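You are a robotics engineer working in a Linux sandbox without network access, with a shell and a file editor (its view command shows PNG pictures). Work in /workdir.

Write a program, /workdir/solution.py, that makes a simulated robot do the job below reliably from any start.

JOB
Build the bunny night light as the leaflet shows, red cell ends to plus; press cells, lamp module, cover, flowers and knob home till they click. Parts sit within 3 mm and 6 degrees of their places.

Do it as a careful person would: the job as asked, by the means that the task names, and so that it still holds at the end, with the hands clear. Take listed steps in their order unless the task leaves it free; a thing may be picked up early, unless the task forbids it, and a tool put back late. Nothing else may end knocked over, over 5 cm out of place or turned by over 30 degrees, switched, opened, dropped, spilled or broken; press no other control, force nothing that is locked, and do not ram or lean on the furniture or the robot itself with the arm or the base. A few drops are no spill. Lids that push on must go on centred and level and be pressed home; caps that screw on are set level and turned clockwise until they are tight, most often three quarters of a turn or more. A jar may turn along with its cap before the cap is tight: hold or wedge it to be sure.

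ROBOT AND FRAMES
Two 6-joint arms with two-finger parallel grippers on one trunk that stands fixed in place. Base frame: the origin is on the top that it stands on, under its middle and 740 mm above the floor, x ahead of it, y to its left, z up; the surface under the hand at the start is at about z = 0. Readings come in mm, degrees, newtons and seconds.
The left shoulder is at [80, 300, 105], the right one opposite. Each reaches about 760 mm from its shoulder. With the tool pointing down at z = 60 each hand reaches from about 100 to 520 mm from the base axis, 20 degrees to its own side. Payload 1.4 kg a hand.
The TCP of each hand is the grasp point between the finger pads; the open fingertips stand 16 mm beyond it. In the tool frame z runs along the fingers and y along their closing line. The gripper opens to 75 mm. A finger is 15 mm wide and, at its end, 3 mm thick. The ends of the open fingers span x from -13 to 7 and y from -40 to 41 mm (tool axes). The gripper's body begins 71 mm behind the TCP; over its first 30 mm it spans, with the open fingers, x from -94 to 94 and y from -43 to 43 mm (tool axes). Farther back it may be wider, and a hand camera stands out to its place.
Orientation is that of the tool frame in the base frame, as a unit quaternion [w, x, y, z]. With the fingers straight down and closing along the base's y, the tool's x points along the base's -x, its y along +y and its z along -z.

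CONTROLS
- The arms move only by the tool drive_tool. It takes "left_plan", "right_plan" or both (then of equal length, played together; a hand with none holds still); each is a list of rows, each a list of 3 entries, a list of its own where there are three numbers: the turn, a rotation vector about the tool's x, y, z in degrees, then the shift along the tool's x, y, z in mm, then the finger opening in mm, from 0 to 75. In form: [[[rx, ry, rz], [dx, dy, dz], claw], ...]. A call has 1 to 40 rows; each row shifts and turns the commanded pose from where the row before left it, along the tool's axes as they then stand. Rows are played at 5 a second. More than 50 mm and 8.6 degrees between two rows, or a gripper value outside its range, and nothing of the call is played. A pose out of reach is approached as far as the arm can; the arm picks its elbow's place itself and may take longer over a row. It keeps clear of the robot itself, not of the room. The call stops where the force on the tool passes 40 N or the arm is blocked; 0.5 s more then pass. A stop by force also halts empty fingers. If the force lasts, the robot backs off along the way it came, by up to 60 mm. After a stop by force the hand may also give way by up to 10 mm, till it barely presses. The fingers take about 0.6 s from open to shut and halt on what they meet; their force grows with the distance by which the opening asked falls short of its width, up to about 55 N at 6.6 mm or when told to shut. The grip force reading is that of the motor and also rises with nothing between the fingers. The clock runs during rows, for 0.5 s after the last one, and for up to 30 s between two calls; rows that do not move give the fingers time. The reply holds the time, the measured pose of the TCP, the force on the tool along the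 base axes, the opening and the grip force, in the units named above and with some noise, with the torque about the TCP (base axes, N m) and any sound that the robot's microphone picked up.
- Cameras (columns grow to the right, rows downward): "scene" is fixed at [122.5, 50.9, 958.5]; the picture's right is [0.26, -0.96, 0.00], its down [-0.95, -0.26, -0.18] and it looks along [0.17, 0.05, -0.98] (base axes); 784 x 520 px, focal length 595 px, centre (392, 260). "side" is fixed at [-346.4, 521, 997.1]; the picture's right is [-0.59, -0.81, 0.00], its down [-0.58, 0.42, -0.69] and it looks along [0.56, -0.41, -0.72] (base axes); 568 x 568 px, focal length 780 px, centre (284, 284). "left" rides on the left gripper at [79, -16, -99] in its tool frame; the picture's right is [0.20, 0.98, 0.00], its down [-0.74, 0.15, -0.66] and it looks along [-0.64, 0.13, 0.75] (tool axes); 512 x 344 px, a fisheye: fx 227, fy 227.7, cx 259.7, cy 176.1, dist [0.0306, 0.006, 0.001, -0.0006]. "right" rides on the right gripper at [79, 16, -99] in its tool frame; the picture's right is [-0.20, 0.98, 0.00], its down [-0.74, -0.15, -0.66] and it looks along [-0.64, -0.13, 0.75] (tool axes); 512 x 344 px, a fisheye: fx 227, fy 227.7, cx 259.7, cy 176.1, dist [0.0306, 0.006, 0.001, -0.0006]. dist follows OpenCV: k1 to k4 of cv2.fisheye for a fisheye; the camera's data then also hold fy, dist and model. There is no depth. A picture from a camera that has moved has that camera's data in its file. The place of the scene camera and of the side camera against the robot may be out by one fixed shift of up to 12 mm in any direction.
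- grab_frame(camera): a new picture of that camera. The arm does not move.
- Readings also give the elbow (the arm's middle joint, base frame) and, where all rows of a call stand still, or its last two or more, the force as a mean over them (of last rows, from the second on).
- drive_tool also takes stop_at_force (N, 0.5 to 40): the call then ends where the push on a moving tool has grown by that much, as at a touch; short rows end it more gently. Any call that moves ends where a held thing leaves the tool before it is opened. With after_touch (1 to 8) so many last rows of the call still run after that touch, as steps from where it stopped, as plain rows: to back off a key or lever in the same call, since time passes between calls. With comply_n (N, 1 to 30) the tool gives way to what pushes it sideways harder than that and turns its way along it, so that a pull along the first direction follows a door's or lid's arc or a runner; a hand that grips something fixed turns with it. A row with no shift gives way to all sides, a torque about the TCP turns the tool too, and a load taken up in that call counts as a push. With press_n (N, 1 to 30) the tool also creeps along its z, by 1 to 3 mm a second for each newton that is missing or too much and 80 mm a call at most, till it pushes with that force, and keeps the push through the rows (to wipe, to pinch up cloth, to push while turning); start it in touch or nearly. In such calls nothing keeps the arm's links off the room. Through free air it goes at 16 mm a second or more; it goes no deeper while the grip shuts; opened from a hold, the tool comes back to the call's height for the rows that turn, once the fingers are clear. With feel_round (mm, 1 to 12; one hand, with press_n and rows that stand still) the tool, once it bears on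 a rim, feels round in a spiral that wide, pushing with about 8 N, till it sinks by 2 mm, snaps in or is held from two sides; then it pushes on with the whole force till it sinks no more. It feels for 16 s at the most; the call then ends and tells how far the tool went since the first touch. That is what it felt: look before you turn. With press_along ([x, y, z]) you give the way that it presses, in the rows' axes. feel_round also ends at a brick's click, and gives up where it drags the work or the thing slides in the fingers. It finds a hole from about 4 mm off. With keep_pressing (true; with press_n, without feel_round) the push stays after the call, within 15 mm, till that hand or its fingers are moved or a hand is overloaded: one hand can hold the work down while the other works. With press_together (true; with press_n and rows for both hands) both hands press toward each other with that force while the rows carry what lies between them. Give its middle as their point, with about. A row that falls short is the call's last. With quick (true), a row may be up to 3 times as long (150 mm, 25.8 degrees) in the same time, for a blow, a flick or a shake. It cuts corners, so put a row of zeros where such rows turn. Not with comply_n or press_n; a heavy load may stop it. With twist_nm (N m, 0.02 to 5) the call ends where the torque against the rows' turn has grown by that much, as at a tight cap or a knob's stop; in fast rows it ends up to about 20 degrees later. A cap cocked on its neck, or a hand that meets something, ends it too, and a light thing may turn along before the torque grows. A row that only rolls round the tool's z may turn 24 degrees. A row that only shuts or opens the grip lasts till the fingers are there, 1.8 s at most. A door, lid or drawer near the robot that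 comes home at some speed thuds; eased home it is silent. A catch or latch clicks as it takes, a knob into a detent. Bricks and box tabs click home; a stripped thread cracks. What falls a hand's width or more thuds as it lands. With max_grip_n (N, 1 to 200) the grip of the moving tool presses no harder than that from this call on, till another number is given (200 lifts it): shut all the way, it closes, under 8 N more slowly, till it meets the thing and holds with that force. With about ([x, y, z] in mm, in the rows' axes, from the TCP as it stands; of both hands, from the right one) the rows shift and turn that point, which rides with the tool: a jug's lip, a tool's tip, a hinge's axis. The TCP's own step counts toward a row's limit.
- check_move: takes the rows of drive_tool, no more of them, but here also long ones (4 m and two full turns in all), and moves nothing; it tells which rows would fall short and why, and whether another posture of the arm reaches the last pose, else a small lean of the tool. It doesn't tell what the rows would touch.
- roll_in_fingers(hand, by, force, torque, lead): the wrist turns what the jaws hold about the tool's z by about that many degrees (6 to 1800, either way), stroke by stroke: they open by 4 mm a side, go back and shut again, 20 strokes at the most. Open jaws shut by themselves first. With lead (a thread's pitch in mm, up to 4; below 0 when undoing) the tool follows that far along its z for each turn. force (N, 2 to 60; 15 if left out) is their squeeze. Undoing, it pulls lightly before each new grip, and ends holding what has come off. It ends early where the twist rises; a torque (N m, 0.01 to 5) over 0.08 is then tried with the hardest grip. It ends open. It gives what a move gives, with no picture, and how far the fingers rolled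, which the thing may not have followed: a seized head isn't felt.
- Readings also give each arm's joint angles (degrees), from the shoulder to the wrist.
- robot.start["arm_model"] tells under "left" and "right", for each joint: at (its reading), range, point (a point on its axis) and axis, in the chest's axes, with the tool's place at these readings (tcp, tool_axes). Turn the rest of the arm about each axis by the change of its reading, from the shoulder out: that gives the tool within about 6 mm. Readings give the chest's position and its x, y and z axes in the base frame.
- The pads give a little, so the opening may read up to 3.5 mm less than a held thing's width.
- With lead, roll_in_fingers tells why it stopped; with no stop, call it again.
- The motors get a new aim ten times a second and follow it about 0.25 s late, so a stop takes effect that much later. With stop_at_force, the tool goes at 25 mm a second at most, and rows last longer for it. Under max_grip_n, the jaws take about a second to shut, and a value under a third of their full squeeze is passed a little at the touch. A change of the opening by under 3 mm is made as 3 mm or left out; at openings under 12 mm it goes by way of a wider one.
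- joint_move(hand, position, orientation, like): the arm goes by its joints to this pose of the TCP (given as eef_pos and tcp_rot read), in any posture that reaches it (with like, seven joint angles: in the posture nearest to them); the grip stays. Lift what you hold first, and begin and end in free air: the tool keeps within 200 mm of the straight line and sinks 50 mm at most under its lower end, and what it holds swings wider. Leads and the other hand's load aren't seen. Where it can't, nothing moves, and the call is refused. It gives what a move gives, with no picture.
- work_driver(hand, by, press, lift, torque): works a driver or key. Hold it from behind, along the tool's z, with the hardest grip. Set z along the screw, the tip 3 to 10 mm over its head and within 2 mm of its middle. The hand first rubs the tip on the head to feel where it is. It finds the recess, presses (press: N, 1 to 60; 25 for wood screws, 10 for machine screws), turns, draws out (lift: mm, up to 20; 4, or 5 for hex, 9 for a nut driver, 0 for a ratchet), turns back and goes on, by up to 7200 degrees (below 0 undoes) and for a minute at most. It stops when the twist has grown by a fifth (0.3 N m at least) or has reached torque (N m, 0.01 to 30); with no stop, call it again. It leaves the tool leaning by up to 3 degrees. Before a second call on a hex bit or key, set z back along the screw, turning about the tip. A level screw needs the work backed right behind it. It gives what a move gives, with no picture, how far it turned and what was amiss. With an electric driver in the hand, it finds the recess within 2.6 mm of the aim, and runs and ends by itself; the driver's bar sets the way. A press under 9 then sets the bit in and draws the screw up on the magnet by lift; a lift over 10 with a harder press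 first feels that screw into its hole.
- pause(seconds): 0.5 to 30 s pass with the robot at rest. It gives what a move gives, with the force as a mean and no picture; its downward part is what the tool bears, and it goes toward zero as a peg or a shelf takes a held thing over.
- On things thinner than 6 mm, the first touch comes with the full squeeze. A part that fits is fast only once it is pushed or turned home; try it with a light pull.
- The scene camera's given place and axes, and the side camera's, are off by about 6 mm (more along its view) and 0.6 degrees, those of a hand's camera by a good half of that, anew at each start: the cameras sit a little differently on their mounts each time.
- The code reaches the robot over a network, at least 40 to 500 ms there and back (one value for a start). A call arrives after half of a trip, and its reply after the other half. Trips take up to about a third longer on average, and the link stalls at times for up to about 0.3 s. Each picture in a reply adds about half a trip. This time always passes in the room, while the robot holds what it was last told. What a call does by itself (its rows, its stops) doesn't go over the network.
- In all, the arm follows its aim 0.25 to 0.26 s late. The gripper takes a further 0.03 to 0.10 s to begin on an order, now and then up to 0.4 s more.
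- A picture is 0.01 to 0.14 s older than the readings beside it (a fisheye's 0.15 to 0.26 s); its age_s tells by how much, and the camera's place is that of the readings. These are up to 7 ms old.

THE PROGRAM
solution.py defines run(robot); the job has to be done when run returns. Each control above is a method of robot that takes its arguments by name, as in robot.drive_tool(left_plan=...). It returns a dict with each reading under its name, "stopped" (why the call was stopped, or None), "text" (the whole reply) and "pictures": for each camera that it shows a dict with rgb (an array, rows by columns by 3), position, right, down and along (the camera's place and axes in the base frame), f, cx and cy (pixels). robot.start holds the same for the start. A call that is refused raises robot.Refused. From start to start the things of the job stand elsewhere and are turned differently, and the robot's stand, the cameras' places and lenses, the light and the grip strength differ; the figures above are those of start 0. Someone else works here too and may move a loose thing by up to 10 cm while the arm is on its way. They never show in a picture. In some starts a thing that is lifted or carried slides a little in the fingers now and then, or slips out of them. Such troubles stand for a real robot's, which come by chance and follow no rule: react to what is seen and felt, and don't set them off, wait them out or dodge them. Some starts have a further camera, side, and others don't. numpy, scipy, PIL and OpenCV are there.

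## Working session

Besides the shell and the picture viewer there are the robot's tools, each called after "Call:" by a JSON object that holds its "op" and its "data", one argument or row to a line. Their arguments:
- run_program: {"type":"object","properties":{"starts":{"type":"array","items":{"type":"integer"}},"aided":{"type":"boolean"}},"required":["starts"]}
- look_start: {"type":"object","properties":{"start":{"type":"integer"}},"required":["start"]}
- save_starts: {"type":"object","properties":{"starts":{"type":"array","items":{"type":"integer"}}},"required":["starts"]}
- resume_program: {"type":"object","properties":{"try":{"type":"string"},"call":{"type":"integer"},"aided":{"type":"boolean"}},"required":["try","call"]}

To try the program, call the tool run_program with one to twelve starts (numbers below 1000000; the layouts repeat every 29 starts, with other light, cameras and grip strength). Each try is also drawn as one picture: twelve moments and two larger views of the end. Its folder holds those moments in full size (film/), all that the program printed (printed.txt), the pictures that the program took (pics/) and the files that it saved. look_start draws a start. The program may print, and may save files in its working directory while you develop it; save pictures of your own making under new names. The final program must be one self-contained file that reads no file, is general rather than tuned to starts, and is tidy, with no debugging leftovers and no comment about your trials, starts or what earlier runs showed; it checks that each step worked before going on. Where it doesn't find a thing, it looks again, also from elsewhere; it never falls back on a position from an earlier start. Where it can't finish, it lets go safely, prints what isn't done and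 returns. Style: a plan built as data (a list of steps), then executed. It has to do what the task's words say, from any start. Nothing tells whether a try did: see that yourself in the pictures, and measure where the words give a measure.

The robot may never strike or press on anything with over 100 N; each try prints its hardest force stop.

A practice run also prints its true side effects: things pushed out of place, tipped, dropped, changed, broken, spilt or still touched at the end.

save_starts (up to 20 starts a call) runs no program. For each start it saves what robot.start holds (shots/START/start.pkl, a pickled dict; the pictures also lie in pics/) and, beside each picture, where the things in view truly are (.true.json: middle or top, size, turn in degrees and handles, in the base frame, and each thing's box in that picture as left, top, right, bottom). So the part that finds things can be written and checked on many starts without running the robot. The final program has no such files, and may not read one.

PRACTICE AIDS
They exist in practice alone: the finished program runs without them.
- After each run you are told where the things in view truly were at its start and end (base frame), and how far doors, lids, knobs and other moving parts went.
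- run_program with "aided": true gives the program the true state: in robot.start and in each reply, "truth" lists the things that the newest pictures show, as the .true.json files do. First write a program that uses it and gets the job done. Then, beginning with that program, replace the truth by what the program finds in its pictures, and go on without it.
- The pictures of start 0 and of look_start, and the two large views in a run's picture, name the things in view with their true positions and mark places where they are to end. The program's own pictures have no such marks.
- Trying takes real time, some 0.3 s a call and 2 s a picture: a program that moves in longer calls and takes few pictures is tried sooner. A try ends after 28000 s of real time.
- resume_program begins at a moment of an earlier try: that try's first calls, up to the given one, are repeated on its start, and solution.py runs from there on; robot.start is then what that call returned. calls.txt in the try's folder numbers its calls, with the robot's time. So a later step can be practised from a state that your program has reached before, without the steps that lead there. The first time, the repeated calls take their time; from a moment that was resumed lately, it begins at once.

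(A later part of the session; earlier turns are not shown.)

```bash
cd /workdir; cat src/g_ways.py
```

```text
# ----------------------------------------------------------------------------
# Planning: which arm takes a thing, and how it holds it.
# ----------------------------------------------------------------------------

LEANS = ((0, 10, -10), (20, 30, -20), (40, 50, -30, -40), (45, 55, 60, -45, -50, -60))  # the easy ones first
SLANTS = (*range(30, 61, 3), *range(-30, -61, -3))  # with these, a thing can be held both lying and standing
TIPS = [turn(x=tilt) for tilt in (18, -18, 24, -24)]  # from these, a thing tips onto its foot by itself
FIXTURES = Shape([(rod(52, 0, 45), None), (rod(30, 0, 400), None)] + [(rod(38, 0, 135, 62, y), None) for y in (300, -300)])


class Relief:
    """A map of the heights of all that stands on the table."""
    CELL = 1.5

    def __init__(self, things):
        grid = np.dstack(np.mgrid[AREA[0, 0]:AREA[1, 0]:self.CELL, AREA[0, 1]:AREA[1, 1]:self.CELL])
        self.heights, self.widened = np.zeros(grid.shape[:2], np.float32), {}
        for shape, T in [(FIXTURES, np.eye(4))] + [(thing.shape, thing.T) for thing in things]:
            points = apply(T, shape.points)[:, :2]
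            near = ((grid >= points.min(0)) & (grid <= points.max(0))).all(-1)
            self.heights[near] = np.maximum(self.heights[near], shape.from_above(T, grid[near])[0])

    def above(self, points, margin):
        """How high these points lie over the highest ground within the margin."""
        if margin not in self.widened:
            self.widened[margin] = cv2.dilate(self.heights, disc(round(margin / self.CELL)))
        cells = (points[..., 1::-1] - AREA[0, ::-1]) / self.CELL
        return points[..., 2] - sample(self.widened[margin], cells, cv2.INTER_NEAREST)[..., 0]


@dataclass
class Way:
    """One way to take a thing somewhere."""
    effort: float
    arm: Arm = None
    pinch: Pinch = None
    hold: np.ndarray = None  # the tool's pose in the thing's frame
    spin: np.ndarray = None  # the turn with which the thing goes into its place


def righted(thing, T):
    """The pose that a thing takes when it is let go at T."""
    tilt = min((tilt_of(rest) - tilt_of(T) for rest in thing.rests()), key=abs)
    edge = min(apply(T, thing.outer), key=lambda point: point[2])
    return pose(edge, rot(unit(np.cross(UP, T[:3, 2])) * tilt)) @ pose(-edge) @ T


class Planner:
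    def __init__(self, bench, random, whim):
        """`whim` is the size of a random part of each effort, so that a new attempt goes another way."""
        self.bench, self.relief, self.random, self.whim = bench, Relief(bench.standing), random, whim

    def effort(self, arm, T, opening, lift):
        """How hard it is to have the tool at each of these poses and to lift it from there; inf where it can't."""
        room = np.minimum(self.relief.above(apply(T, finger_points(opening)), 1.5).min(-1) - 1,
                          self.relief.above(apply(T, arm.palm), 12).min(-1) - 3)
        effort, free = np.full(room.shape, np.inf), (room > 0) & (T[..., 2, 2] < -0.3)
        if free.any():
            T = T[free]
            tight = self.relief.above(apply(T, finger_points(opening)), 4.5).min(-1) < 0
            low = arm.exact(T)
            margins = arm.chain.margin(low), arm.chain.margin(arm.exact(shift(z=lift) @ T, np.nan_to_num(low)))
            total = (0.5 * np.degrees(np.arccos(np.clip(-T[:, 2, 2], -1, 1))) + 12 * tight + 2 * np.maximum(2 - room[free], 0)
                     + 0.4 * np.maximum(15 - margins[0], 0) + np.maximum(6 - margins[1], 0)
                     + np.maximum(low[:, 2] - 140, 0) + np.maximum(70 - low[:, 2], 0) ** 2 / 25)
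            joints = arm.chain.frames(np.nan_to_num(low))[1]
            links = np.linspace(joints[:, 2:-1], joints[:, 3:], 6)
            upper = np.linspace(joints[:, 1:2], joints[:, 2:3], 10)
            palm, other_shoulder = apply(T, arm.palm), arm.chain.points[0, :2] * (1, -1)
            clear = ((self.relief.above(links, 35).min((0, 2)) > 50) & (np.linalg.norm(palm - upper, axis=-1).min((0, 2)) > 52)
                     & (np.linalg.norm(links[..., :2] - other_shoulder, axis=-1).min((0, 2)) > 170)
                     & (np.linalg.norm(palm[..., :2] - other_shoulder, axis=-1).min(1) > 125))
            effort[free] = np.where((margins[0] > 4) & (margins[1] > -4) & clear, total, np.inf)
        return effort

    def ways(self, arm, kind, pinch, start, goal, holds, favours):
        """The best of these holds for taking a thing from `start` to `goal`; either may be left open."""
        effort = favours + self.whim * self.random.random(len(holds))
        if start is not None:
            effort = effort + self.effort(arm, start @ holds, pinch.opening, 20)
        holds, effort = holds[effort < np.inf], effort[effort < np.inf, None]
        if not len(holds):
            return Way(np.inf)
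        if goal is not None:
            effort = effort + self.effort(arm, goal @ kind.spins @ holds[:, None], pinch.width + 8, kind.clear)
        effort += self.whim * self.random.random(effort.shape)
        i, j = np.unravel_index(effort.argmin(), effort.shape)
        return Way(effort[i, j], arm, pinch, holds[i], kind.spins[j])

    def onward(self, arm, goal):
        """The easiest way to take an arm's load to a pose."""
        return self.ways(arm, arm.load.kind, Pinch(PADS, round(arm.width)), None, goal, inv(arm.grip)[None], 0)

    def best(self, kind, start, goal, batches=None, makeshifts=False):
        """The easiest way to take a thing from one pose to another, with either arm."""
        way = Way(np.inf)
        for leans in batches or ([{*SLANTS, *range(-180, 180, 10)}] if fallen(start) else LEANS):
            for pinch in (pinch for pinch in kind.pinches if makeshifts or not pinch.makeshift):
                options = list(itertools.product(pinch.rises, pinch.sides, leans))
                holds = np.array([pinch.hold(*option) for option in options])
                for arm in self.bench.arms.values():
                    favours = 2.0 * np.array(options)[:, 0] + 8 * (pinch is not kind.pinches[0]) + 4 * (arm is not self.bench.busy)
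                    way = min(way, self.ways(arm, kind, pinch, start, goal, holds, favours), key=lambda w: w.effort)
            if way.effort < 25 + self.whim:
                break
        return way

    def clearings(self, thing, tilts):
        """Poses in a random order, each with one of these tilts, at which the thing can be left on the table or on a board."""
        relief = Relief([other for other in self.bench.standing if other is not thing])
        for _ in range(int(25 * thing.radius) + 500):
            T = shift(*self.random.uniform((170, -380), (440, 380))) @ turn(z=self.random.uniform(0, 360))
            level, tilt = float(self.bench.levels(T[:3, 3])), tilts[self.random.integers(len(tilts))]
            tilted = apply(tilt, thing.outer)
            under = apply(shift(z=level) @ T, np.linspace(0, np.vstack([thing.outer, tilted]) * (1, 1, 0), 6))
            if (level <= BOARD and relief.above(under, 15).min() > -1.5 and relief.above(under, 0).max() < 1.5
                    and not any(tray.covers(under).any() for tray in self.bench.all(TRAY))):  # it is full of holes
                yield shift(z=level - tilted[:, 2].min()) @ T @ tilt

    def lay_by(self, arm):
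        """A spot on which the arm can leave its load, if there is one."""
        part = arm.load
        if part.kind.pegged:
            spots = [[tray.T @ part.berth for tray in self.bench.all(TRAY) if part.berth is not None]]
        else:
            spots = [self.clearings(part, tilts) for tilts in ([np.eye(4)], TIPS)]
        for spot in itertools.chain(*spots, *(self.clearings(part, [rest]) for rest in part.rests() if fallen(rest))):
            way = self.onward(arm, spot)
            if way.effort < np.inf:
                return spot @ way.spin
        return None

    def stopover(self, thing, tilts, goal, batches):
        """The whole effort of setting a thing down on its way to the goal, the spot for that, and the way there."""
        choices = []
        for spot in itertools.islice(self.clearings(thing, tilts), 400 if thing.kind.pegged else 120):
            onward = self.best(thing.kind, righted(thing, spot), goal, batches, makeshifts=goal is None)
            if onward.effort < np.inf:
                way = self.best(thing.kind, thing.T, spot, makeshifts=True)
                if way.effort < np.inf:
                    far = norm(spot[:3, 3] - thing.T[:3, 3]) / 40
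                    choices.append((way.effort + onward.effort + far + min(tilt_of(spot), 30), spot, way))
            if len(choices) >= 6:
                break
        return min(choices, key=lambda choice: choice[0], default=(np.inf, None, None))

    def detour(self, thing, goal):
        """A stopover on the thing's foot; or else, for a fallen thing, one where it lies more handily."""
        choice = (np.inf, None, None)
        if self.best(thing.kind, thing.T, None, makeshifts=True).effort == np.inf:
            return choice
        if not thing.kind.pegged and tilt_of(thing.T) < 135:
            choice = self.stopover(thing, TIPS if fallen(thing.T) else [np.eye(4)], goal, LEANS[:2])
        if choice[0] == np.inf and fallen(thing.T):
            side = max(thing.rests(), key=lambda rest: ((rest @ thing.kind.spins)[:, 2, :3] @ thing.T[2, :3]).max())
            side = side if tilt_of(side) < 135 else turn(x=105)  # from there, it topples onto its side
            choice = self.stopover(thing, [side], goal if thing.kind.pegged else None, [SLANTS])
        return choice
```

```bash
cd /workdir; cat src/h_skills.py
```

```text
# ----------------------------------------------------------------------------
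# Skills.
# ----------------------------------------------------------------------------

KIT = (TRAY, MAT, LEAFLET, BASE, COVER, CELL, CELL, LAMP, FLOWER, FLOWER, FLOWER, DIFFUSER, KNOB, BUNNY)  # easiest to find first
OUTWARD = {"left": 1, "right": -1}
LOOKOUTS = ((230, 60), (350, 60), (350, 230), (220, 200), (330, 380), (200, 400))
PRESSES = (14, 22, 30)  # N
TOUCH = 2.5  # N


class Search:
    """Where to try next for a seat: at its likeliest place, given those at which the load has come down in vain."""
    PLACES = np.mgrid[-4:4.1:0.2, -4:4.1:0.2].reshape(2, -1).T

    def __init__(self):
        self.odds, self.bias = self.near((0, 0), 1.3), np.zeros(2)

    def near(self, place, reach):
        return np.exp(-0.5 * ((self.PLACES - place) ** 2).sum(1) / reach ** 2)

    @property
    def aim(self):
        return self.PLACES[self.odds.argmax()] - self.bias

    def missed(self, place):
        self.bias = np.clip(self.bias + 0.35 * (place - self.aim - self.bias), -2.5, 2.5)
        self.odds = self.odds * (1 - 0.75 * self.near(place, 0.5))


class Builder(Bench):
    def __init__(self, robot):
        super().__init__(robot)
        self.loose, self.random = [Thing(kind) for kind in KIT], np.random.default_rng(0)
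        self.base, self.busy = self.loose[KIT.index(BASE)], self.arms["right"]
        self.regrip = False  # the load has to be taken anew

    def route(self, arm, goal):
        """Postures that lead to the goal over everything on the way."""
        way = np.linspace(arm.q, goal, int(np.abs(goal - arm.q).max() / 7) + 2)
        poses = arm.pose_at(way)
        points = apply(poses, arm.outer())
        room = Relief(self.standing).above(points, 40).min(-1)
        if self.missing():
            room = np.minimum(room, points[..., 2].min(-1) - 85)
        height = (poses[:, 2, 3] + 15 - room).max()
        lifts = height - poses[:, 2, 3]
        return [arm.posture(shift(z=lift) @ T, q) if lift > 1 else q for q, T, lift in zip(way, poses, lifts)] + [goal]

    def park(self, arm):
        """Swing an arm out of the way; with a load it stays over the table."""
        s = OUTWARD[arm.side]
        goal = arm.posture(shift(180, 500 * s, 190) @ turn(z=60 * s) @ turn(y=-20) @ DOWN)
        if arm.load:
            goal = self.route(arm, np.r_[goal[0] / 5, arm.q[1:]])[-2]
        if np.abs(goal - arm.q).max() > 8:
            arm.play(self.route(arm, goal) + [goal])

    def employ(self, arm):
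        for other in self.arms.values():
            if other is not arm:
                self.park(other)
        self.busy = arm

    def views(self):
        """Pictures of the table from ever more places."""
        for arm in self.arms.values():
            self.park(arm)
        for camera in self.cameras:
            yield self.overview(camera)
        for arm in [self.busy] if self.busy.load else self.arms.values():
            self.employ(arm)
            for x, y in LOOKOUTS:
                T = shift(x, y * OUTWARD[arm.side], 150) @ turn(y=-10) @ DOWN
                arm.settle(T, 10, 1, self.route(arm, arm.posture(T)))
                yield self.look(arm)

    def lose(self, thing):
        """The thing no longer stands where it stood."""
        self.standing.remove(thing)
        thing.astray = bool(thing.kind.pinches)

    def missing(self):
        return [thing for thing in self.loose if thing not in self.standing and thing is not self.busy.load]

    def survey(self, wanted):
        """Find what isn't known to stand anywhere, and look further till the wanted kinds are there."""
        for view in self.views():
            doubted = [thing for thing in self.standing if not (thing.sighted or thing.hidden)]
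            for thing in self.missing():
                if thing.astray:
                    self.find(thing, view)
            for thing in doubted:
                if not any(cover.covers(thing.T[:3, 3], 40) for cover in self.all(COVER) if thing is self.base):
                    self.lose(thing)
            for thing in self.missing():
                if doubted or not thing.astray:
                    self.find(thing, view)
            if all(self.all(kind) for kind in wanted):
                return
        raise Setback("the %s is nowhere to be seen" % next(kind.name for kind in wanted if not self.all(kind)))

    def watch(self, arm, thing):
        """Look, and make sure that the thing is still about where it was."""
        before, view = thing.T, self.look(arm)
        if thing.hidden:
            return
        self.reconsider(thing, view)
        if not thing.sighted:
            self.lose(thing)
            self.find(thing, view)
        if thing not in self.standing or thing.off(before) > 20:
            raise Setback("the %s is not where it was" % thing.name)

    def approach(self, arm, thing, T):
        """Go to T, and look at the thing from there."""
        arm.settle(T, 3, 3, self.route(arm, arm.posture(T)))
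        self.watch(arm, thing)

    def inspect(self, thing):
        """Look at a thing from somewhere above it."""
        x, y = np.clip(thing.T[:2, 3] + self.random.uniform(-40, 40, 2), (210, -420), (380, 420))
        arm = self.arms["left" if y > 0 else "right"]
        self.employ(arm)
        self.approach(arm, thing, shift(x, y, 130) @ turn(y=-10) @ DOWN)

    def home_in(self, arm, thing, where, within):
        """Move and look by turns till the tool is at where(), which follows what is seen of the thing."""
        for _ in range(3):
            if norm(gap(where(), arm.T)[:3] * (1, 1, 0.5)) < within:
                break
            arm.settle(where(), 0.7 * within)
            self.watch(arm, thing)

    def withdraw(self, arm, height):
        """Go up by this much, square to the fingers' closing line."""
        arm.play(arm.line(pose(height * upward(arm.T)) @ arm.T, 8))

    def pick(self, part, way):
        arm = way.arm

        def at(up):
            return pose(up * upward(part.T @ way.hold)) @ part.T @ way.hold

        self.employ(arm)
        arm.opening, over = way.pinch.opening, part.top - at(0)[2, 3] + 26
        self.approach(arm, part, at(over))
        self.home_in(arm, part, lambda: at(over), 3)
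        for _ in range(2):
            arm.settle(at(0), 0, free=False)
            self.look(arm)
            if norm(gap(at(0), arm.T)[:2]) < 2:
                break
        if not part.astray and self.all(TRAY):
            part.berth = inv(self.all(TRAY)[0].T) @ part.T
        arm.fingers(0, max_grip_n=part.kind.squeeze)
        self.lose(part)
        if abs(arm.width - way.pinch.width) > 3 + way.pinch.width / 15:
            raise Setback("the fingers did not close on the %s" % part.name)
        arm.load, arm.grip, self.regrip = part, inv(arm.T) @ part.T, False
        arm.grip[1, 3] -= apply(arm.grip @ way.hold, PADS)[1]
        self.withdraw(arm, 16)

    def let_go(self, arm, T):
        """Open the fingers and take them up and away from the load, which should stay at T."""
        part = arm.load
        arm.fingers(min(75.0, max(arm.width + 9, 1.25 * arm.width)))
        arm.load = None
        self.stand(part, righted(part, T), FLAT)
        if tilt_of(T) > 5:
            arm.play(arm.line(arm.T @ shift(z=-35), 8))
        self.withdraw(arm, part.top - arm.T[2, 3] + 26)

    def rest_on(self, arm, T):
        """Bear lightly on what holds the tool at T; gives how far above T the tool stays."""
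        arm.play(list(arm.pushing(T, -TOUCH * UP) + arm.SHAKE), 10)
        return arm.T[2, 3] - T[2, 3]

    def press(self, arm, T, height):
        """Press ever harder toward T, from this far above it, till the load clicks home."""
        clicks, force = arm.clicks, TOUCH
        for limit in PRESSES:
            forces = np.linspace(force, limit, 9 if force == TOUCH else 4)[1:]
            way, force = [arm.pushing(shift(z=height * max(0, 1 - f / PRESSES[0])) @ T, -f * UP) for f in forces], limit
            arm.play(arm.trembling(way) + way[-1:] * 2, 10)
            if arm.clicks > clicks:
                break

    def sink(self, arm, T, height):
        """Let the load down lightly toward T, from this far above it, till it is in or stops; gives where it got to."""
        aim = height
        while True:
            before, height = height, aim + self.rest_on(arm, shift(z=aim) @ T)
            if height < arm.load.kind.sunk or height > before - 1.5:
                return height
            aim = max(height - 2, 0)

    def edge_in(self, arm, T):
        """Dip the low edge of the tilted load into its seat, slide it up to the far wall, and right it there.

        Gives the pose, near T, that the seat has led the tool over."""
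        kind = arm.load.kind
        top = shift(z=kind.entry) @ T
        foot = (top @ arm.grip)[:3, 3]

        def leaning(way, tilt, ahead, up):
            return pose(foot + ahead * way + up * UP, rot(np.cross(UP, way) * tilt)) @ pose(-foot) @ top

        ways = [rot((0, 0, angle))[0] for angle in range(0, 360, 45)]
        efforts = Planner(self, self.random, 0).effort(arm, np.array([leaning(way, kind.dip, 0, 0) for way in ways]), 30, 5)
        way = ways[np.argmin(efforts + 4 * self.random.random(len(ways)))]
        # tilt, mm ahead, mm up, N ahead, N down
        stages = np.array([(kind.dip, -2.5, 5, 0, 0), (kind.dip, -2.5, 0, 0, 1), (kind.dip, 2, -2, 1.5, 2), (0, 2, -5, 1.5, 2)])
        arm.settle(leaning(way, *stages[0, :3]), 0.8, 2)
        for first, last, rows in zip(stages, stages[1:], (6, 10, 12)):
            arm.play(arm.trembling([arm.pushing(leaning(way, *stage[:3]), stage[3] * way - stage[4] * UP)
                                    for stage in np.linspace(first, last, rows)]), 10)
        return pose(gap(T, arm.T)[:3] * (1, 1, 0) - 1.7 * way) @ T

    def feel_in(self, arm, T, search):
        """Try the load at some places about T; tells whether it went in."""
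        kind = arm.load.kind
        height, caught = kind.entry, False  # caught: it has stopped part of the way in, and is rocked to all sides
        for count in itertools.count(1):
            place = shift(*rot((0, 0, 137.5 * count))[0] * count ** 0.5 if caught else search.aim) @ T
            if kind.dip and not caught:
                place = self.edge_in(arm, place)
                height = gap(T, arm.T)[2]
            else:
                above = shift(z=height + (2 if caught else 3)) @ place
                arm.settle(above, 0.6, 2, arm.trembling(arm.line(above, 3)), free=not caught)
            height = self.sink(arm, place, height)
            if not caught and height > kind.entry - 3:
                search.missed(gap(T, arm.T)[:2])
            caught = height < kind.entry - 3
            if height < kind.sunk or count >= (15 if caught else 5):
                return height < kind.sunk
            height = height if caught else max(height, kind.entry)

    def insert(self, arm, seat):
        """Bring the load home in its seat on the base."""
        kind, search = arm.load.kind, Search()

        def at(up):
            return shift(z=up) @ self.base.T @ seat @ inv(arm.grip)

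        T = at(kind.clear + 8)
        if kind is COVER:  # it hides the base from the hand's camera
            beside = [pose(s * unit(T[:3, 1] * (1, 1, 0))) @ T for s in (-100, 100)]
            T = min(beside, key=lambda T: norm(T[:3, 3] - arm.chain.points[0]))
        self.approach(arm, self.base, T)
        for _ in range(4):
            self.home_in(arm, self.base, lambda: at(kind.clear), 1.0)
            clicks = arm.clicks
            if self.feel_in(arm, at(0), search):
                x, y, height = gap(at(0), arm.T)[:3]
                home = shift(x / 2, y / 2) @ at(0)
                if kind.clicks and arm.clicks == clicks:
                    self.press(arm, home, height)
                borne = self.rest_on(arm, home) > -3
                if arm.clicks > clicks if kind.clicks else borne:
                    return
            arm.play(arm.trembling([arm.q] + arm.line(at(kind.clear + 4), 4)), 10)
        self.regrip = True
        raise Setback("the %s would not go home" % kind.name)

    def set_down(self, arm, spot):
        """Stand the load on a free spot."""
        def at(up):
            return shift(z=up) @ spot @ inv(arm.grip)

        if spot is None:
            raise Setback("there is no room to set the %s down" % arm.load.name)
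        arm.settle(at(20), 3, 3, self.route(arm, arm.posture(at(20))))
        self.look(arm)
        if fallen(spot) or not arm.load.kind.pegged:
            arm.settle(at(4), 2)
        elif not any(self.feel_in(arm, at(0), search) for search in [Search()] * 3):
            raise Setback("the %s would not go back into its hole" % arm.load.name)
        self.rest_on(arm, at(0))
        self.let_go(arm, spot)

    def fetch(self, step, whim):
        """Have a part for this step in a hand that can seat it; gives the turn with which it will go in."""
        for _ in range(5):
            if not self.all(BASE) or not (self.busy.load or self.all(step.kind)):
                self.survey([BASE] if self.busy.load else [BASE, step.kind])
            planner, goal, arm = Planner(self, self.random, whim), self.base.T @ step.seat, self.busy
            if arm.load:
                way = planner.onward(arm, goal)
                spot = planner.lay_by(arm) if self.regrip or way.effort == np.inf else None
                if spot is None and way.effort < np.inf:
                    return way.spin
                self.set_down(arm, spot)
                continue
            way, part = min(((planner.best(step.kind, part.T, goal), part) for part in self.all(step.kind)),
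                            key=lambda choice: choice[0].effort)
            direct = way.effort + 60 * (fallen(part.T) and not part.kind.pegged)
            effort, spot, first_leg = planner.detour(part, goal) if direct > 55 else (np.inf, None, None)
            if effort + 15 < direct:
                self.pick(part, first_leg)
                self.regrip = True
                self.set_down(first_leg.arm, spot @ first_leg.spin)
            elif direct < np.inf:
                self.pick(part, way)
                return way.spin
            else:
                self.inspect(part)
                break
        raise Setback("neither arm can bring the %s to its place" % step.kind.name)

    def fit_part(self, step, whim):
        seat = step.seat @ self.fetch(step, whim)
        arm, part = self.busy, self.busy.load
        self.insert(arm, seat)
        self.let_go(arm, self.base.T @ seat)
        if not step.kind.clicks:
            self.watch(arm, part)
            if part.off(self.base.T @ seat) > 2.5:
                raise Setback("the %s does not sit in its place" % part.name)
        self.standing.remove(part)
        self.loose.remove(part)
        self.base.add(part.solids, seat)
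        self.base.parts.append((part, seat))
        self.base.deck += DECK * (step.kind is COVER)

    def recover(self):
        """Get the working hand into free air."""
        arm = self.busy
        if not arm.load:
            arm.fingers(min(75.0, max(arm.width + 9, arm.opening)))
        self.withdraw(arm, 25)

    def perform(self, step):
        """Carry out one step of the plan; tells whether it was done."""
        for attempt in range(ATTEMPTS):
            try:
                if attempt:
                    self.recover()
                self.fit_part(step, 4.0 * min(attempt, 3))
                return True
            except (Setback, self.robot.Refused) as setback:
                print("%s: %s" % (step.name, setback))
        return False

    def finish(self):
        """Put down what is still held, and take the hands out of the way."""
        arm = self.busy
        for _ in range(4):
            try:
                if arm.load:
                    self.recover()
                    self.set_down(arm, Planner(self, self.random, 10).lay_by(arm))
                for other in self.arms.values():
                    self.park(other)
                return
            except (Setback, self.robot.Refused) as setback:
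                print("clearing up: %s" % setback)
```

```bash
cd /workdir; cat src/i_plan.py; cat src/e_arm.py
```

```text
# ----------------------------------------------------------------------------
# The plan: the leaflet's steps, each with its part and that part's pose in the base's frame.
# ----------------------------------------------------------------------------

@dataclass
class Step:
    name: str
    kind: Kind
    seat: np.ndarray


ATTEMPTS = 10
PLAN = [
    Step("first cell", CELL, shift(0, HOLDERS[0], PLATE + 4)),
    Step("second cell", CELL, shift(0, HOLDERS[1], PLATE + 4)),
    Step("lamp module", LAMP, shift(z=PLATE + 9.5)),
    Step("cover", COVER, shift(z=PLATE)),
    Step("first flower", FLOWER, shift(*FLOWER_HOLES[0], PLATE + DECK)),
    Step("second flower", FLOWER, shift(*FLOWER_HOLES[1], PLATE + DECK)),
    Step("third flower", FLOWER, shift(*FLOWER_HOLES[2], PLATE + DECK)),
    Step("knob", KNOB, shift(*SHAFT, PLATE + DECK + 1)),
    Step("diffuser", DIFFUSER, shift(z=PLATE + DECK)),
    Step("bunny", BUNNY, shift(z=PLATE + NECK)),
]


def run(robot):
    builder = Builder(robot)
    done = list(itertools.takewhile(builder.perform, PLAN))
    builder.finish()
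    if len(done) < len(PLAN):
        print("Not done: " + ", ".join(step.name for step in PLAN[len(done):]))
    else:
        print("The night light is built.")


# ----------------------------------------------------------------------------
# Arms. Poses given to and by an arm are true ones; postures are as the motors read them.
# ----------------------------------------------------------------------------

PADS = (0, 0, 10)  # about where the fingers hold a thing
PALM = box(np.linspace(-94, 8, 6), np.linspace(-62, 62, 7), (-71, -110))


@functools.lru_cache
def finger_points(opening):
    """Points all along the edges of the fingers."""
    ends = Shape(finger_solids(opening)).ends
    return np.unique(np.linspace(ends[:, 0], ends[:, 1], 9).reshape(-1, 3).round(1), axis=0)


class Setback(Exception):
    """A step did not work out this time."""


class Offsets:
    """Six numbers by which readings are off."""

    def __init__(self, belief, spread):
        self.value = np.zeros(6)
        belief.loosen(self, spread)

    def correct(self, d):
        self.value = self.value + d


class Arm:
    SLACK = np.array([0.3, 0.85, -0.65, 0.5, 0.4, 0.4])  # degrees by which friction lets each joint lag
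    SHAKE = np.outer([1.6, -1.45, 1.3, -1.15, 1.0, -0.85, 0.7, -0.5, 0.0], SLACK)  # a dying shake
    STIFFNESS = np.array([1.4, 1.4, 1.4, 0.175, 0.175, 0.175])  # N m for each degree of lag
    DRIFT = np.array([0.8, 0.8, 1.3, 0.25, 0.25, 0.2])  # the part of the tool's error that changes with the posture

    def __init__(self, robot, side, belief):
        self.robot, self.side, self.belief = robot, side, belief
        self.chain = Chain(robot.start, side)
        self.offsets = Offsets(belief, [0.4, 0.45, 0.3, 3.0, 1.8, 2.6])
        self.sag, self.drift = Offsets(belief, [1.5, 1.5, 1.2, 0.3, 0.35, 0.3]), Offsets(belief, self.DRIFT)
        self.sag.correct([0, 0, 0, 0, -0.8, 0])
        self.start_slopes = self.chain.forward(self.chain.home)[1] * np.c_[[1, 1, 1, 0, 0, 0]]
        self.q, self.clicks = self.chain.home, 0
        self.load, self.grip = None, None  # the thing that it holds, and that thing's pose in the tool's frame
        self.note(robot.start)
        self.aim, self.opening = self.read, 75.0
        self.mount, self.calibrated = inv(self.read) @ View(robot.start["pictures"][side]).T, False
        lens = box((-15, 15), (-15, 15), (-15, 15)) + self.mount[:3, 3] - 10 * self.mount[:3, 2]
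        self.palm = np.vstack([PALM, lens, lens - (35, 0, 5)])  # with the camera and its stalk

    def hear(self, reply):
        self.clicks += any(sound in reply["text"] for sound in ("snap", "click"))

    def note(self, reply):
        """Take in the readings of a reply."""
        before = self.q
        self.read = pose(reply[self.side + "_eef_pos"], from_quaternion(reply[self.side + "_tcp_rot"]))
        self.q = self.chain.nearest(self.read, np.array(reply[self.side + "_joint angles"])[JOINTS], -5)
        self.width = reply[self.side + "_opening"]
        self.hear(reply)
        keep = np.exp(-(np.abs(self.q - before).max() + 0.3) / 40)
        self.drift.value = self.drift.value * keep
        self.belief.loosen(self.drift, self.DRIFT * np.sqrt(1 - keep ** 2), keep)

    @property
    def bias(self):
        """The tool's error beside the joints' offsets; the readings are zeroed in the starting posture."""
        return self.sag.value + self.drift.value - self.start_slopes @ self.offsets.value

    def pose_at(self, q):
        return nudge(self.chain.forward(q + self.offsets.value)[0], self.bias)

    @property
    def T(self):
        return self.pose_at(self.q)

    def exact(self, T, near=None):
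        """The postures for these tool poses, whatever the joints' ranges."""
        near = self.chain.roughly(T) if near is None else near
        return self.chain.inverse(nudge(T, -self.bias), near + self.offsets.value) - self.offsets.value

    def posture(self, T, near=None):
        """The posture that brings the tool to T, or as near to it as the joints allow."""
        q = self.exact(T, near)
        if self.chain.margin(q) < 3:
            q = np.where(np.isnan(q), self.chain.roughly(T), q) if near is None else near
            for _ in range(3):
                q = self.chain.nearest(nudge(self.chain.forward(q)[0], gap(self.pose_at(q), T)), q)
        return q

    def hull(self):
        """Rough solids of the whole arm."""
        T, joints, _ = self.chain.frames(self.q)
        cube = box((-42, 42), (-42, 42), (-42, 42))
        ends = [joints[0] * (1, 1, 0), *joints[1:4], apply(T, (0, 0, -110))]
        return [np.vstack([a + cube, b + cube]) for a, b in zip(ends, ends[1:])] + [
            apply(T, points) for points in (box((-94, 100), (-65, 65), (-70, -130)), box((-50, 6), (-60, 60), (16, -70)))]

    def view(self, picture=None):
        """A picture of the hand camera, with the fingers screened off."""
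        if picture is None:
            reply = self.robot.grab_frame(camera=self.side)
            self.hear(reply)
            picture = reply["pictures"][self.side]
        if not self.calibrated and not self.load:
            self.find_fingers(picture)
        view = View(picture)
        view.T = view.prior = self.T @ self.mount
        hand = [points for points, _ in finger_solids(self.width)] + [box((-70, 6), (-65, 65), (-45, -100))]
        view.screens = [(Shape([(points, None) for points in hand]), inv(self.mount))]
        T, J = self.chain.forward(self.q + self.offsets.value)
        to_lens = lever(T[:3, :3] @ self.mount[:3, 3])
        view.terms = {self.offsets: to_lens @ (J - self.start_slopes), self.sag: to_lens, self.drift: to_lens}
        self.belief.loosen(self.drift, [0.2, 0.2, 0.2, 0.08, 0.08, 0.08])
        return view

    def find_fingers(self, picture):
        """Work out from the empty fingers in a picture how the camera sits on the hand."""
        view, fingers = View(picture), Body(Shape(finger_solids(self.width), plain=True), DOWN)
        view.T = view.prior = DOWN @ self.mount
        axes = np.kron(np.eye(2), view.T[:3, :3])
        spread = axes @ np.diag([2.0, 2.0, 6.0, 0.35, 0.35, 0.35]) ** 2 @ axes.T
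        view.T = nudge(view.T, -likeliest([Edges(view, fingers, [fingers])], spread, view.T[:3, 3], 5000))
        fit(view, [fingers], [fingers], [view], spread, (4, 4, 3, 2, 2, 1.5, 1.5))
        if fingers.seen > 0.62:
            self.mount, self.calibrated = inv(DOWN) @ view.T, True

    def drive(self, poses, **options):
        """Command these poses as the motors read them; raises a Setback where that is cut short or the load is lost."""
        moves = [inv(a) @ b for a, b in zip([self.aim] + poses, poses)]
        rows = [[rotvec(D).tolist(), D[:3, 3].tolist(), float(self.opening)] for D in moves]
        reply = self.robot.drive_tool(**{self.side + "_plan": rows}, **options)
        self.note(reply)
        self.aim = self.read if reply["stopped"] or "out of reach" in reply["text"] else poses[-1]
        if self.load and not self.opening and ("left the tool" in reply["text"] or self.width < 5):
            name, self.load = self.load.name, None
            raise Setback("the %s slipped out of the fingers" % name)
        if self.aim is self.read:
            raise Setback("the %s arm fell short (%s)" % (self.side, reply["stopped"] or "out of reach"))

    def play(self, postures, step=40.0):
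        """Command these postures, one after another, in rows of at most `step` mm."""
        poses, last = [self.aim], self.chain.nearest(self.aim, self.q, -5)
        step = min(step, 22.0) if self.load else step
        for q in postures:
            for count in itertools.count(int(np.abs(q - last).max() / 12) + 1):
                way = self.chain.forward(np.linspace(last, q, count + 1))[0]
                if all(norm(d[:3]) < step and norm(d[3:]) < 8 for d in map(gap, way, way[1:])):
                    break
            poses, last = poses + list(way[1:]), q
        for k in range(1, len(poses), 40):
            self.drive(poses[k:k + 40])

    def fingers(self, opening, **options):
        self.opening = opening
        self.drive([self.aim] * 2, **options)

    def line(self, T, step=12.0):
        """Postures along the straight way from the tool's present pose to T."""
        start, way = self.T, [self.q]
        d = gap(start, T)
        n = int(max(norm(d[:3]) / step, norm(d[3:]) / 5)) + 1
        for k in range(n):
            way.append(self.posture(nudge(start, d * (k + 1) / n), way[-1]))
        return way[1:]

    def trembling(self, postures):
        """The same way with a tremble on it, which keeps friction from pulling the tool aside."""
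        return [q + (-1) ** k * 1.1 * self.SLACK for k, q in enumerate(postures)]

    def settle(self, T, within, tries=3, way=None, free=True):
        """Come to rest at T: a dying shake leaves each joint in the middle of its slack.

        Only where the tool is sure to be free does the miss that remains tell how the arm sags."""
        way = way or self.line(T)
        q = self.posture(T, way[-1])
        for _ in range(tries):
            self.play(way + list(q + self.SHAKE))
            way, self.aim = [], nudge(self.aim, 0.5 * free * gap(self.aim, self.read))
            if not free or norm(gap(self.pose_at(q), self.T)[:3] * (1, 1, 0.4)) < within:
                break

    def pushing(self, T, force):
        """The posture to command so that the soft joints, with the tool held at T, push with this force."""
        q = self.posture(T, self.q)
        J = self.chain.forward(q + self.offsets.value)[1]
        return q + np.degrees(force @ J[:3]) / 1000 / self.STIFFNESS

    def outer(self):
        """Points all round the hand and its load, in the tool's frame."""
        points = [self.palm, finger_points(75.0)]
        return np.vstack(points + [apply(self.grip, self.load.shape.points)] if self.load else points)
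```

```bash
cd /workdir; cat src/c_vision.py src/d_chain.py
```

```text
# ----------------------------------------------------------------------------
# Vision: shapes are drawn into pictures and their edges fitted to the real ones.
# ----------------------------------------------------------------------------

VEIL = 70.0  # added to a colour, it makes the camera's response to shade about proportional
SHADE = 0.35  # light and shade can change the step in brightness at an edge by this much
DUSK = 1.6  # and a tall thing close under the hand can look this much darker


class Body:
    """A shape at the pose T; the last fit saw the part `seen` of its `edges`."""

    def __init__(self, shape, T):
        self.shape, self.T, self.prior = shape, T, T
        self.seen, self.edges = 0.0, 0

    @property
    def merit(self):
        return self.seen * (self.seen * self.edges) ** 0.2

    def correct(self, d):
        self.T = nudge(self.T, d)


class View:
    """A picture with its lens, and the pose T of its camera."""

    def __init__(self, picture):
        u, _, vt = np.linalg.svd(np.c_[picture["right"], picture["down"], picture["along"]])
        self.T = self.prior = self.given = pose(picture["position"], u @ vt)
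        self.f = np.array([picture["f"], picture.get("fy", picture["f"])], float)
        self.centre = np.array([picture["cx"], picture["cy"]], float)
        self.dist = np.array(picture["dist"], float) if picture.get("model") == "fisheye" else None
        self.rgb = balanced(picture["rgb"])
        self.tones = tone(cv2.GaussianBlur(self.rgb, (0, 0), 0.8)).astype(np.float32)
        self.size = np.array(self.rgb.shape[1::-1])
        self.spacing = 2.0 if self.dist is None else 3.0  # pixels between the points of an edge
        self.screens = []  # (shape, pose in the camera's frame) of what stands in the way
        self.terms = {}  # how the camera's pose follows from the belief

    def bend(self, angle):
        return angle * np.polyval(np.r_[self.dist[::-1], 1.0], angle ** 2)

    def project(self, points, T=None):
        T = self.T if T is None else T
        p = (np.asarray(points, float) - T[:3, 3]) @ T[:3, :3]
        if self.dist is None:
            return p[..., :2] / np.maximum(p[..., 2:], 1e-6) * self.f + self.centre
        r = np.maximum(np.hypot(p[..., 0], p[..., 1]), 1e-9)
        return p[..., :2] * (self.bend(np.arctan2(r, p[..., 2])) / r)[..., None] * self.f + self.centre

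    def rays(self, pixels):
        m = (np.asarray(pixels, float) - self.centre) / self.f
        r = np.maximum(np.linalg.norm(m, axis=-1, keepdims=True), 1e-9)
        angle = np.arctan(r)
        if self.dist is not None:
            angle = r
            for _ in range(5):
                angle = angle * r / self.bend(angle)
        return np.concatenate([m / r * np.sin(angle), np.cos(angle)], -1) @ self.T[:3, :3].T

    def on_level(self, pixels, z):
        """Where the rays through these pixels meet the height z."""
        rays, eye = self.rays(pixels), self.T[:3, 3]
        return eye + rays * ((z - eye[2]) / np.minimum(rays[..., 2], -1e-6))[..., None]

    def shows(self, pixels, margin=3):
        inside = ((pixels > margin) & (pixels < self.size - 1 - margin)).all(-1)
        if self.dist is not None:
            inside &= np.linalg.norm(pixels - self.centre, axis=-1) < 0.485 * self.size[0] - margin
        return inside

    def screened(self):
        """An image of a quarter of the size: 1 where something stands in the way."""
        pixels = np.dstack(np.meshgrid(*(np.arange(0, n, 4) for n in self.size)))
        return np.float32(self.cast([], pixels.reshape(-1, 2))[1] >= 0).reshape(pixels.shape[:2])

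    def cast(self, bodies, pixels):
        """For each pixel: the depth, the body (-1: none) and its shaded colour (NaN: unknown)."""
        rays = self.rays(pixels)
        depth, owner, colour = np.full(len(rays), np.inf), np.full(len(rays), -1), np.full((len(rays), 3), np.nan)
        for k, body in enumerate(list(bodies) + [Body(shape, self.T @ T) for shape, T in self.screens]):
            R = body.T[:3, :3]
            d, which, normal = body.shape.cast(apply(inv(body.T), self.T[:3, 3]), rays @ R)
            hit = d < depth
            palette = np.array([solid[3] or (np.nan,) * 3 for solid in body.shape.solids], float)
            depth[hit], owner[hit] = d[hit], k
            light = 0.66 + 0.34 * np.maximum(normal[hit] @ R[2], -0.3)
            if body.shape.plain:
                light[:] = 0.9
            colour[hit] = (palette[which[hit]] + VEIL) * light[:, None] - VEIL
        return depth, owner, colour


def balanced(rgb):
    """The picture as floats, with the colour cast taken out and the grey table top at a set brightness."""
    image = np.asarray(rgb, np.float32)[..., :3]
    few = image[::4, ::4].reshape(-1, 3)
    few = few[(few.min(1) > 45) & (few.max(1) < 245)]
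    if len(few) < 50:
        return image
    chroma = np.log(few[:, ::2] / few[:, 1:2])
    grey = np.zeros(2)
    for width in (0.16, 0.1, 0.06, 0.04, 0.04):
        weight = np.exp(-0.5 * ((chroma - grey) ** 2).sum(1) / width ** 2) + 1e-9
        grey = weight @ chroma / weight.sum()
    order = np.argsort(few[:, 1])
    level = few[order, 1][np.searchsorted(np.cumsum(weight[order]), weight.sum() / 2)]
    gain = np.clip(140 / level, 0.8, 1.3) * np.exp([-grey[0], 0, -grey[1]])
    return image * gain.astype(np.float32)


def sample(image, pixels, how=cv2.INTER_LINEAR):
    flat = np.asarray(pixels, np.float32).reshape(-1, 2)
    padded = np.zeros((-(-len(flat) // 1024) * 1024 or 1024, 2), np.float32)
    padded[:len(flat)] = flat
    values = cv2.remap(image, padded.reshape(-1, 1024, 2), None, how, borderMode=cv2.BORDER_REPLICATE)
    return values.reshape(len(padded), -1)[:len(flat)].reshape(*pixels.shape[:-1], -1)


def tone(rgb):
    """Log brightness and two colour contrasts, which shade hardly changes."""
    r, g, b = np.moveaxis(np.log(np.maximum(rgb, 0) + VEIL), -1, 0)
    return np.stack([(r + g + b) / 2, 2.7 * (r - g), 2.7 * (g - b)], -1)


def unlike(seen, due):
    """How badly two tones agree (about 1 for plainly different things), forgiving light and shade."""
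    light, u, v = np.moveaxis(seen - due, -1, 0)
    vivid = np.hypot(due[..., 1], due[..., 2])
    paler = (u * due[..., 1] + v * due[..., 2]) / (vivid + 1e-6)
    return (light / 0.8) ** 2 + (paler / (0.32 + 0.45 * vivid)) ** 2 + (u * u + v * v - paler ** 2) / (0.32 + 0.15 * vivid) ** 2


class Edges:
    """The edges that a body should show in a view, with the tones on both of their sides."""

    def __init__(self, view, body, bodies, spacing=3.0, side=1.3):
        eye = view.T[:3, 3]
        points, tangents, solid = body.shape.outline(apply(inv(body.T), eye), spacing / view.f[0])
        world = apply(body.T, points)
        pixels = view.project(world)
        keep = view.shows(pixels, 5) & np.array([s[3] is not None for s in body.shape.solids])[solid]
        points, world, pixels = points[keep], world[keep], pixels[keep]
        run = unit(view.project(world + 0.05 * tangents[keep] @ body.T[:3, :3].T) - pixels)
        normal = np.c_[run[:, 1], -run[:, 0]]
        cast = view.cast(bodies, np.vstack([pixels, pixels - side * normal, pixels + side * normal]))
        depth, owner, colour = (c.reshape(3, len(pixels), *c.shape[1:]) for c in cast)
        tones, known = tone(colour[1:]), ~np.isnan(colour[1:, :, 0])
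        keep = (depth[0] > np.linalg.norm(world - eye, axis=1) - 0.6) & (known | (owner[1:] < 0)).all(0)
        keep &= (owner[1:] == list(bodies).index(body)).any(0)
        keep &= ~known.all(0) | (np.linalg.norm(tones[1] - tones[0], axis=1) > 0.15)
        self.view, self.body = view, body
        self.points, self.normal, self.tones = points[keep], normal[keep], tones[:, keep]
        self.dusk = (body.shape.plain & (depth[0, keep, None, None] < 175)) * np.array([DUSK, 0, 0])

    def pixels(self, T=None, camera=None):
        return self.view.project(apply(self.body.T if T is None else T, self.points), camera)

    def likeness(self, before, after):
        """How much the tones on both sides, given as (edge, try, 3), look like those of each edge."""
        dues = [due + np.clip(seen - due, -self.dusk, 0) for seen, due in zip((before, after), self.tones[:, :, None])]
        step, want = after - before, dues[1] - dues[0]
        want = unit(np.clip(step, want - (SHADE, 0, 0), want + (SHADE, 0, 0)))
        size = np.linalg.norm(step, axis=-1)
        agree = np.nan_to_num((step * want).sum(-1) / (size + 1e-6), nan=0.8).clip(0, 1) ** 2
        wrong = sum(np.nan_to_num(unlike(seen, due)) for seen, due in zip((before, after), dues))
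        return agree * size / (size + 0.12) / (1 + wrong)

    def scan(self, nudges, pivot, most=160, side=1.6):
        """How well the picture shows the body after each of these small nudges about the pivot."""
        some = copy.copy(self)
        every = slice(None, None, len(self.points) // most + 1)
        some.tones, some.dusk, normal = self.tones[:, every], self.dusk[every], self.normal[every, None]
        world = apply(self.body.T, self.points[every])
        slopes = np.concatenate([np.broadcast_to(np.eye(3), (len(world), 3, 3)),
                                 np.radians(np.cross(np.eye(3), (world - pivot)[:, None]))], 1)
        scores = []
        for batch in np.array_split(nudges, len(nudges) // 1000 + 1):
            pixels = self.view.project(world[:, None] + batch @ slopes)
            sides = (sample(self.view.tones, pixels + s * normal) for s in (-side, side))
            scores.append(np.where(self.view.shows(pixels), some.likeness(*sides), 0.05).mean(0))
        return np.concatenate(scores)

    def match(self, reach):
        """Find each edge along its normal, within `reach` pixels: sets where it was found and how surely."""
        steps = np.arange(-np.ceil(reach) - 2, np.ceil(reach) + 2.1, 0.5)
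        start = self.pixels()
        across, along = start[:, None] + steps[:, None] * self.normal[:, None], self.normal[:, None, ::-1] * (1, -1)
        rgb = np.mean([sample(self.view.rgb, across + k * self.view.spacing / 3 * along, cv2.INTER_CUBIC) for k in (-1, 0, 1)], 0)
        slope = np.linalg.norm(rgb[:, 4:-2] - rgb[:, 2:-4], axis=-1)
        quality = self.likeness(tone(rgb[:, :-6]), tone(rgb[:, 6:]))
        steps, rows = steps[4:-4], np.arange(len(start))
        low, mid, high = slope[:, :-2], slope[:, 1:-1], slope[:, 2:]
        score = ((mid >= low) & (mid > high)) * quality[:, 1:-1] * mid / (mid + 10.0)
        best = (score * np.exp(-0.5 * (steps / reach) ** 2)).argmax(1)
        low, mid, high = low[rows, best], mid[rows, best], high[rows, best]
        offset = steps[best] + 0.25 * ((high - low) / np.maximum(2 * mid - low - high, 1e-6)).clip(-1, 1)
        self.found, self.weight = start + offset[:, None] * self.normal, score[rows, best]

    def error(self, T=None, camera=None):
        return ((self.pixels(T, camera) - self.found) * self.normal).sum(1)


def fit(view, bodies, targets, free, spread, reach=(6, 4, 3, 2, 1.5)):
    """Move what is free (the view, or bodies) till the targets' edges lie on the picture.

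    `spread` is the covariance of the free poses about their priors. Sets how much of each target was seen, and
    returns the information that the picture holds about the free poses."""
    stiff, nudges = np.linalg.inv(spread), np.eye(6) * 0.02
    for k, width in enumerate(reach):
        if k % 2 == 0 or k == len(reach) - 1:
            sets = [e for e in (Edges(view, b, bodies, view.spacing) for b in targets) if len(e.points)]
        slopes = []
        for e in sets:
            e.match(width)
            error, J = e.error(), np.zeros((len(e.points), len(stiff)))
            for x, moved in ((e.body, e.error), (view, lambda T: e.error(camera=T))):
                if x in free:
                    J[:, 6 * free.index(x):][:, :6] = np.array([moved(nudge(x.T, d)) - error for d in nudges]).T / 0.02
            slopes.append(J)
        for scale in (0.7, 0.4, 0.25):
            information, pull = 0 * stiff, stiff @ np.concatenate([gap(x.prior, x.T) for x in free])
            for e, J in zip(sets, slopes):
                error = e.error()
                weight = e.weight / (1 + (error / (scale * width)) ** 2) ** 2 / max(0.5, 0.25 * width) ** 2
                information, pull = information + (J.T * weight) @ J, pull + J.T @ (weight * error)
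            for x, d in zip(free, np.linalg.solve(stiff + information, -pull).reshape(-1, 6)):
                x.T = nudge(x.T, d)
    for body in targets:
        good = [(e.weight > 0.05) & (np.abs(e.error()) < 1.0) for e in sets if e.body is body]
        body.edges = sum(map(len, good))
        body.seen = sum(g.sum() for g in good) / max(body.edges, 1)
    return information


def likeliest(sets, spread, pivot, draws=2000):
    """The nudge about the pivot, drawn from this covariance, with which the edges lie best on the picture."""
    random, root = np.random.default_rng(0), np.linalg.cholesky(spread + 1e-6 * np.eye(6))
    share = unit([len(e.points) ** 0.25 for e in sets]) ** 2
    best = np.zeros((1, 6))
    for width, side, count, keep in ((1.0, 3.0, draws, 12), (0.3, 2.2, 900, 6), (0.1, 1.6, 500, 1)):
        tries = np.vstack([best, best[np.arange(count) % len(best)] + width * random.normal(size=(count, 6))])
        scores = sum(w * e.scan(tries @ root.T, pivot, int(12 + 110 * w), side) for w, e in zip(share, sets))
        best = tries[np.argsort(-scores * np.exp(-0.015 * (tries ** 2).sum(1)))[:keep]]
    return root @ best[0]


class Belief:
    """One Gaussian over small corrections, six numbers each, to the poses of things, arms and cameras."""

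    def __init__(self):
        self.owners, self.P = [], np.zeros((0, 0))

    def loosen(self, owner, spread, keep=1.0):
        """Keep only this part of what is known about the owner, and add a spread to it."""
        if owner not in self.owners:
            self.owners.append(owner)
            self.P = np.pad(self.P, (0, 6))
        k = slice(6 * self.owners.index(owner), 6 * self.owners.index(owner) + 6)
        self.P[k] *= keep
        self.P[:, k] *= keep
        self.P[k, k] += np.diag(np.square(spread))

    def link(self, sums):
        """The matrix that gives some poses' corrections, each a sum {owner: factor} of those kept here."""
        return np.block([[terms.get(owner, np.zeros((6, 6))) for owner in self.owners] for terms in sums])

    def spread(self, link):
        return link @ self.P @ link.T

    def learn(self, link, change, information):
        """Take in a fit that moved the linked poses by `change`."""
        spread = self.spread(link)
        gain = np.linalg.solve(spread, link @ self.P).T
        self.P -= gain @ (spread - np.linalg.inv(np.linalg.inv(spread) + information)) @ gain.T
        self.P = (self.P + self.P.T) / 2
        for owner, d in zip(self.owners, (gain @ change).reshape(-1, 6)):
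            owner.correct(d)


# ----------------------------------------------------------------------------
# Kinematics, from the robot's own model of its arms.
# ----------------------------------------------------------------------------

JOINTS = [0, 1, 3, 4, 5, 6]  # the readings of the six joints that move
DOWN = turn(y=180)  # the tool with its fingers straight down


class Chain:
    """Forward and inverse kinematics of one arm; both take whole arrays of postures or poses."""

    def __init__(self, start, side):
        model, chest = start["arm_model"][side], np.array(start["chest position"])
        self.home, self.range = np.array(model["at"])[JOINTS], np.array(model["range"])[JOINTS]
        self.points, self.axes = np.array(model["point"])[JOINTS] + chest, unit(model["axis"])[JOINTS]
        self.skews = np.cross(np.eye(3), self.axes[:, None])
        u, _, vt = np.linalg.svd(np.array(model["tool_axes"]).T)
        self.tool = pose(np.array(model["tcp"]) + chest, u @ vt)

    def frames(self, q):
        """The tool's pose, a point on each joint's axis, and these axes."""
        angles = np.radians(np.asarray(q, float) - self.home)[..., None, None]
        T, points, axes = np.eye(4), [], []
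        for k, (point, axis, skew) in enumerate(zip(self.points, self.axes, self.skews)):
            R = np.eye(3) + np.sin(angles[..., k, :, :]) * skew + (1 - np.cos(angles[..., k, :, :])) * skew @ skew
            step = np.zeros(R.shape[:-2] + (4, 4))
            step[..., :3, :3], step[..., :3, 3], step[..., 3, 3] = R, point - R @ point, 1
            T = T @ step
            points.append(T[..., :3, :3] @ point + T[..., :3, 3])
            axes.append(T[..., :3, :3] @ axis)
        return T @ self.tool, np.stack(points, -2), np.stack(axes, -2)

    def forward(self, q):
        """The tool's pose, and its Jacobian (mm and degrees for each degree)."""
        T, points, axes = self.frames(q)
        J = np.concatenate([np.radians(np.cross(axes, T[..., None, :3, 3] - points)), axes], -1)
        return T, np.swapaxes(J, -1, -2)

    def roughly(self, T):
        """A first guess at the posture for a tool pose."""
        q = np.zeros(T.shape[:-2] + (6,)) + self.home
        wrist = T[..., :2, 3] - 100 * T[..., :2, 2] - self.points[0, :2]
        bearing = np.degrees(np.arctan2(wrist[..., 1], wrist[..., 0]))
        heading = np.degrees(np.arctan2(-T[..., 0, 1] - T[..., 1, 0], T[..., 1, 1] - T[..., 0, 0]))
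        q[..., 0], q[..., 5] = np.sign(self.axes[0, 2]) * bearing, np.sign(self.axes[5, 2]) * wrap(heading - bearing)
        return q

    def inverse(self, T, q):
        """The posture near q for a tool pose; NaN where there is none."""
        weight = np.array([1, 1, 1, 3.5, 3.5, 3.5])
        for _ in range(24):
            now, J = self.forward(q)
            twist = np.cross(now[..., :3, :3], T[..., :3, :3], axis=-2).sum(-1) / 2
            error = np.concatenate([T[..., :3, 3] - now[..., :3, 3], np.degrees(twist)], -1) * weight
            if np.abs(error).max() < 0.003:
                break
            Jt = np.swapaxes(J, -1, -2) * weight
            step = np.linalg.solve(Jt @ np.swapaxes(Jt, -1, -2) + 0.01 * np.eye(6), Jt @ error[..., None])[..., 0]
            q = q + step / np.maximum(np.abs(step).max(-1, keepdims=True) / 20, 1)
        return np.where(np.abs(T - now).max((-2, -1))[..., None] < 0.1, wrap(q), np.nan)

    def nearest(self, T, q, margin=3.0):
        """The posture near q, within the joints' ranges, that has the tool at T's place and leans least from T."""
        weight = np.array([1, 1, 1, 0.3, 0.3, 0.3])
        low, high = (self.range + (margin, -margin)).T
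        q = np.clip(q, low, high)
        for _ in range(25):
            now, J = self.forward(q)
            J, error = J * weight[:, None], gap(now, T) * weight
            for _ in range(3):
                step = np.linalg.solve(J.T @ J + 0.002 * np.eye(6), J.T @ error)
                J = J * ~(((q <= low) & (step < 0)) | ((q >= high) & (step > 0)))
            q = np.clip(q + step / max(np.abs(step).max() / 10, 1), low, high)
            if np.abs(step).max() < 0.002:
                break
        return q

    def margin(self, q):
        """How far the posture is from the nearest end of a joint."""
        return np.nan_to_num(np.minimum(q - self.range[:, 0], self.range[:, 1] - q).min(-1), nan=-180.0)
```

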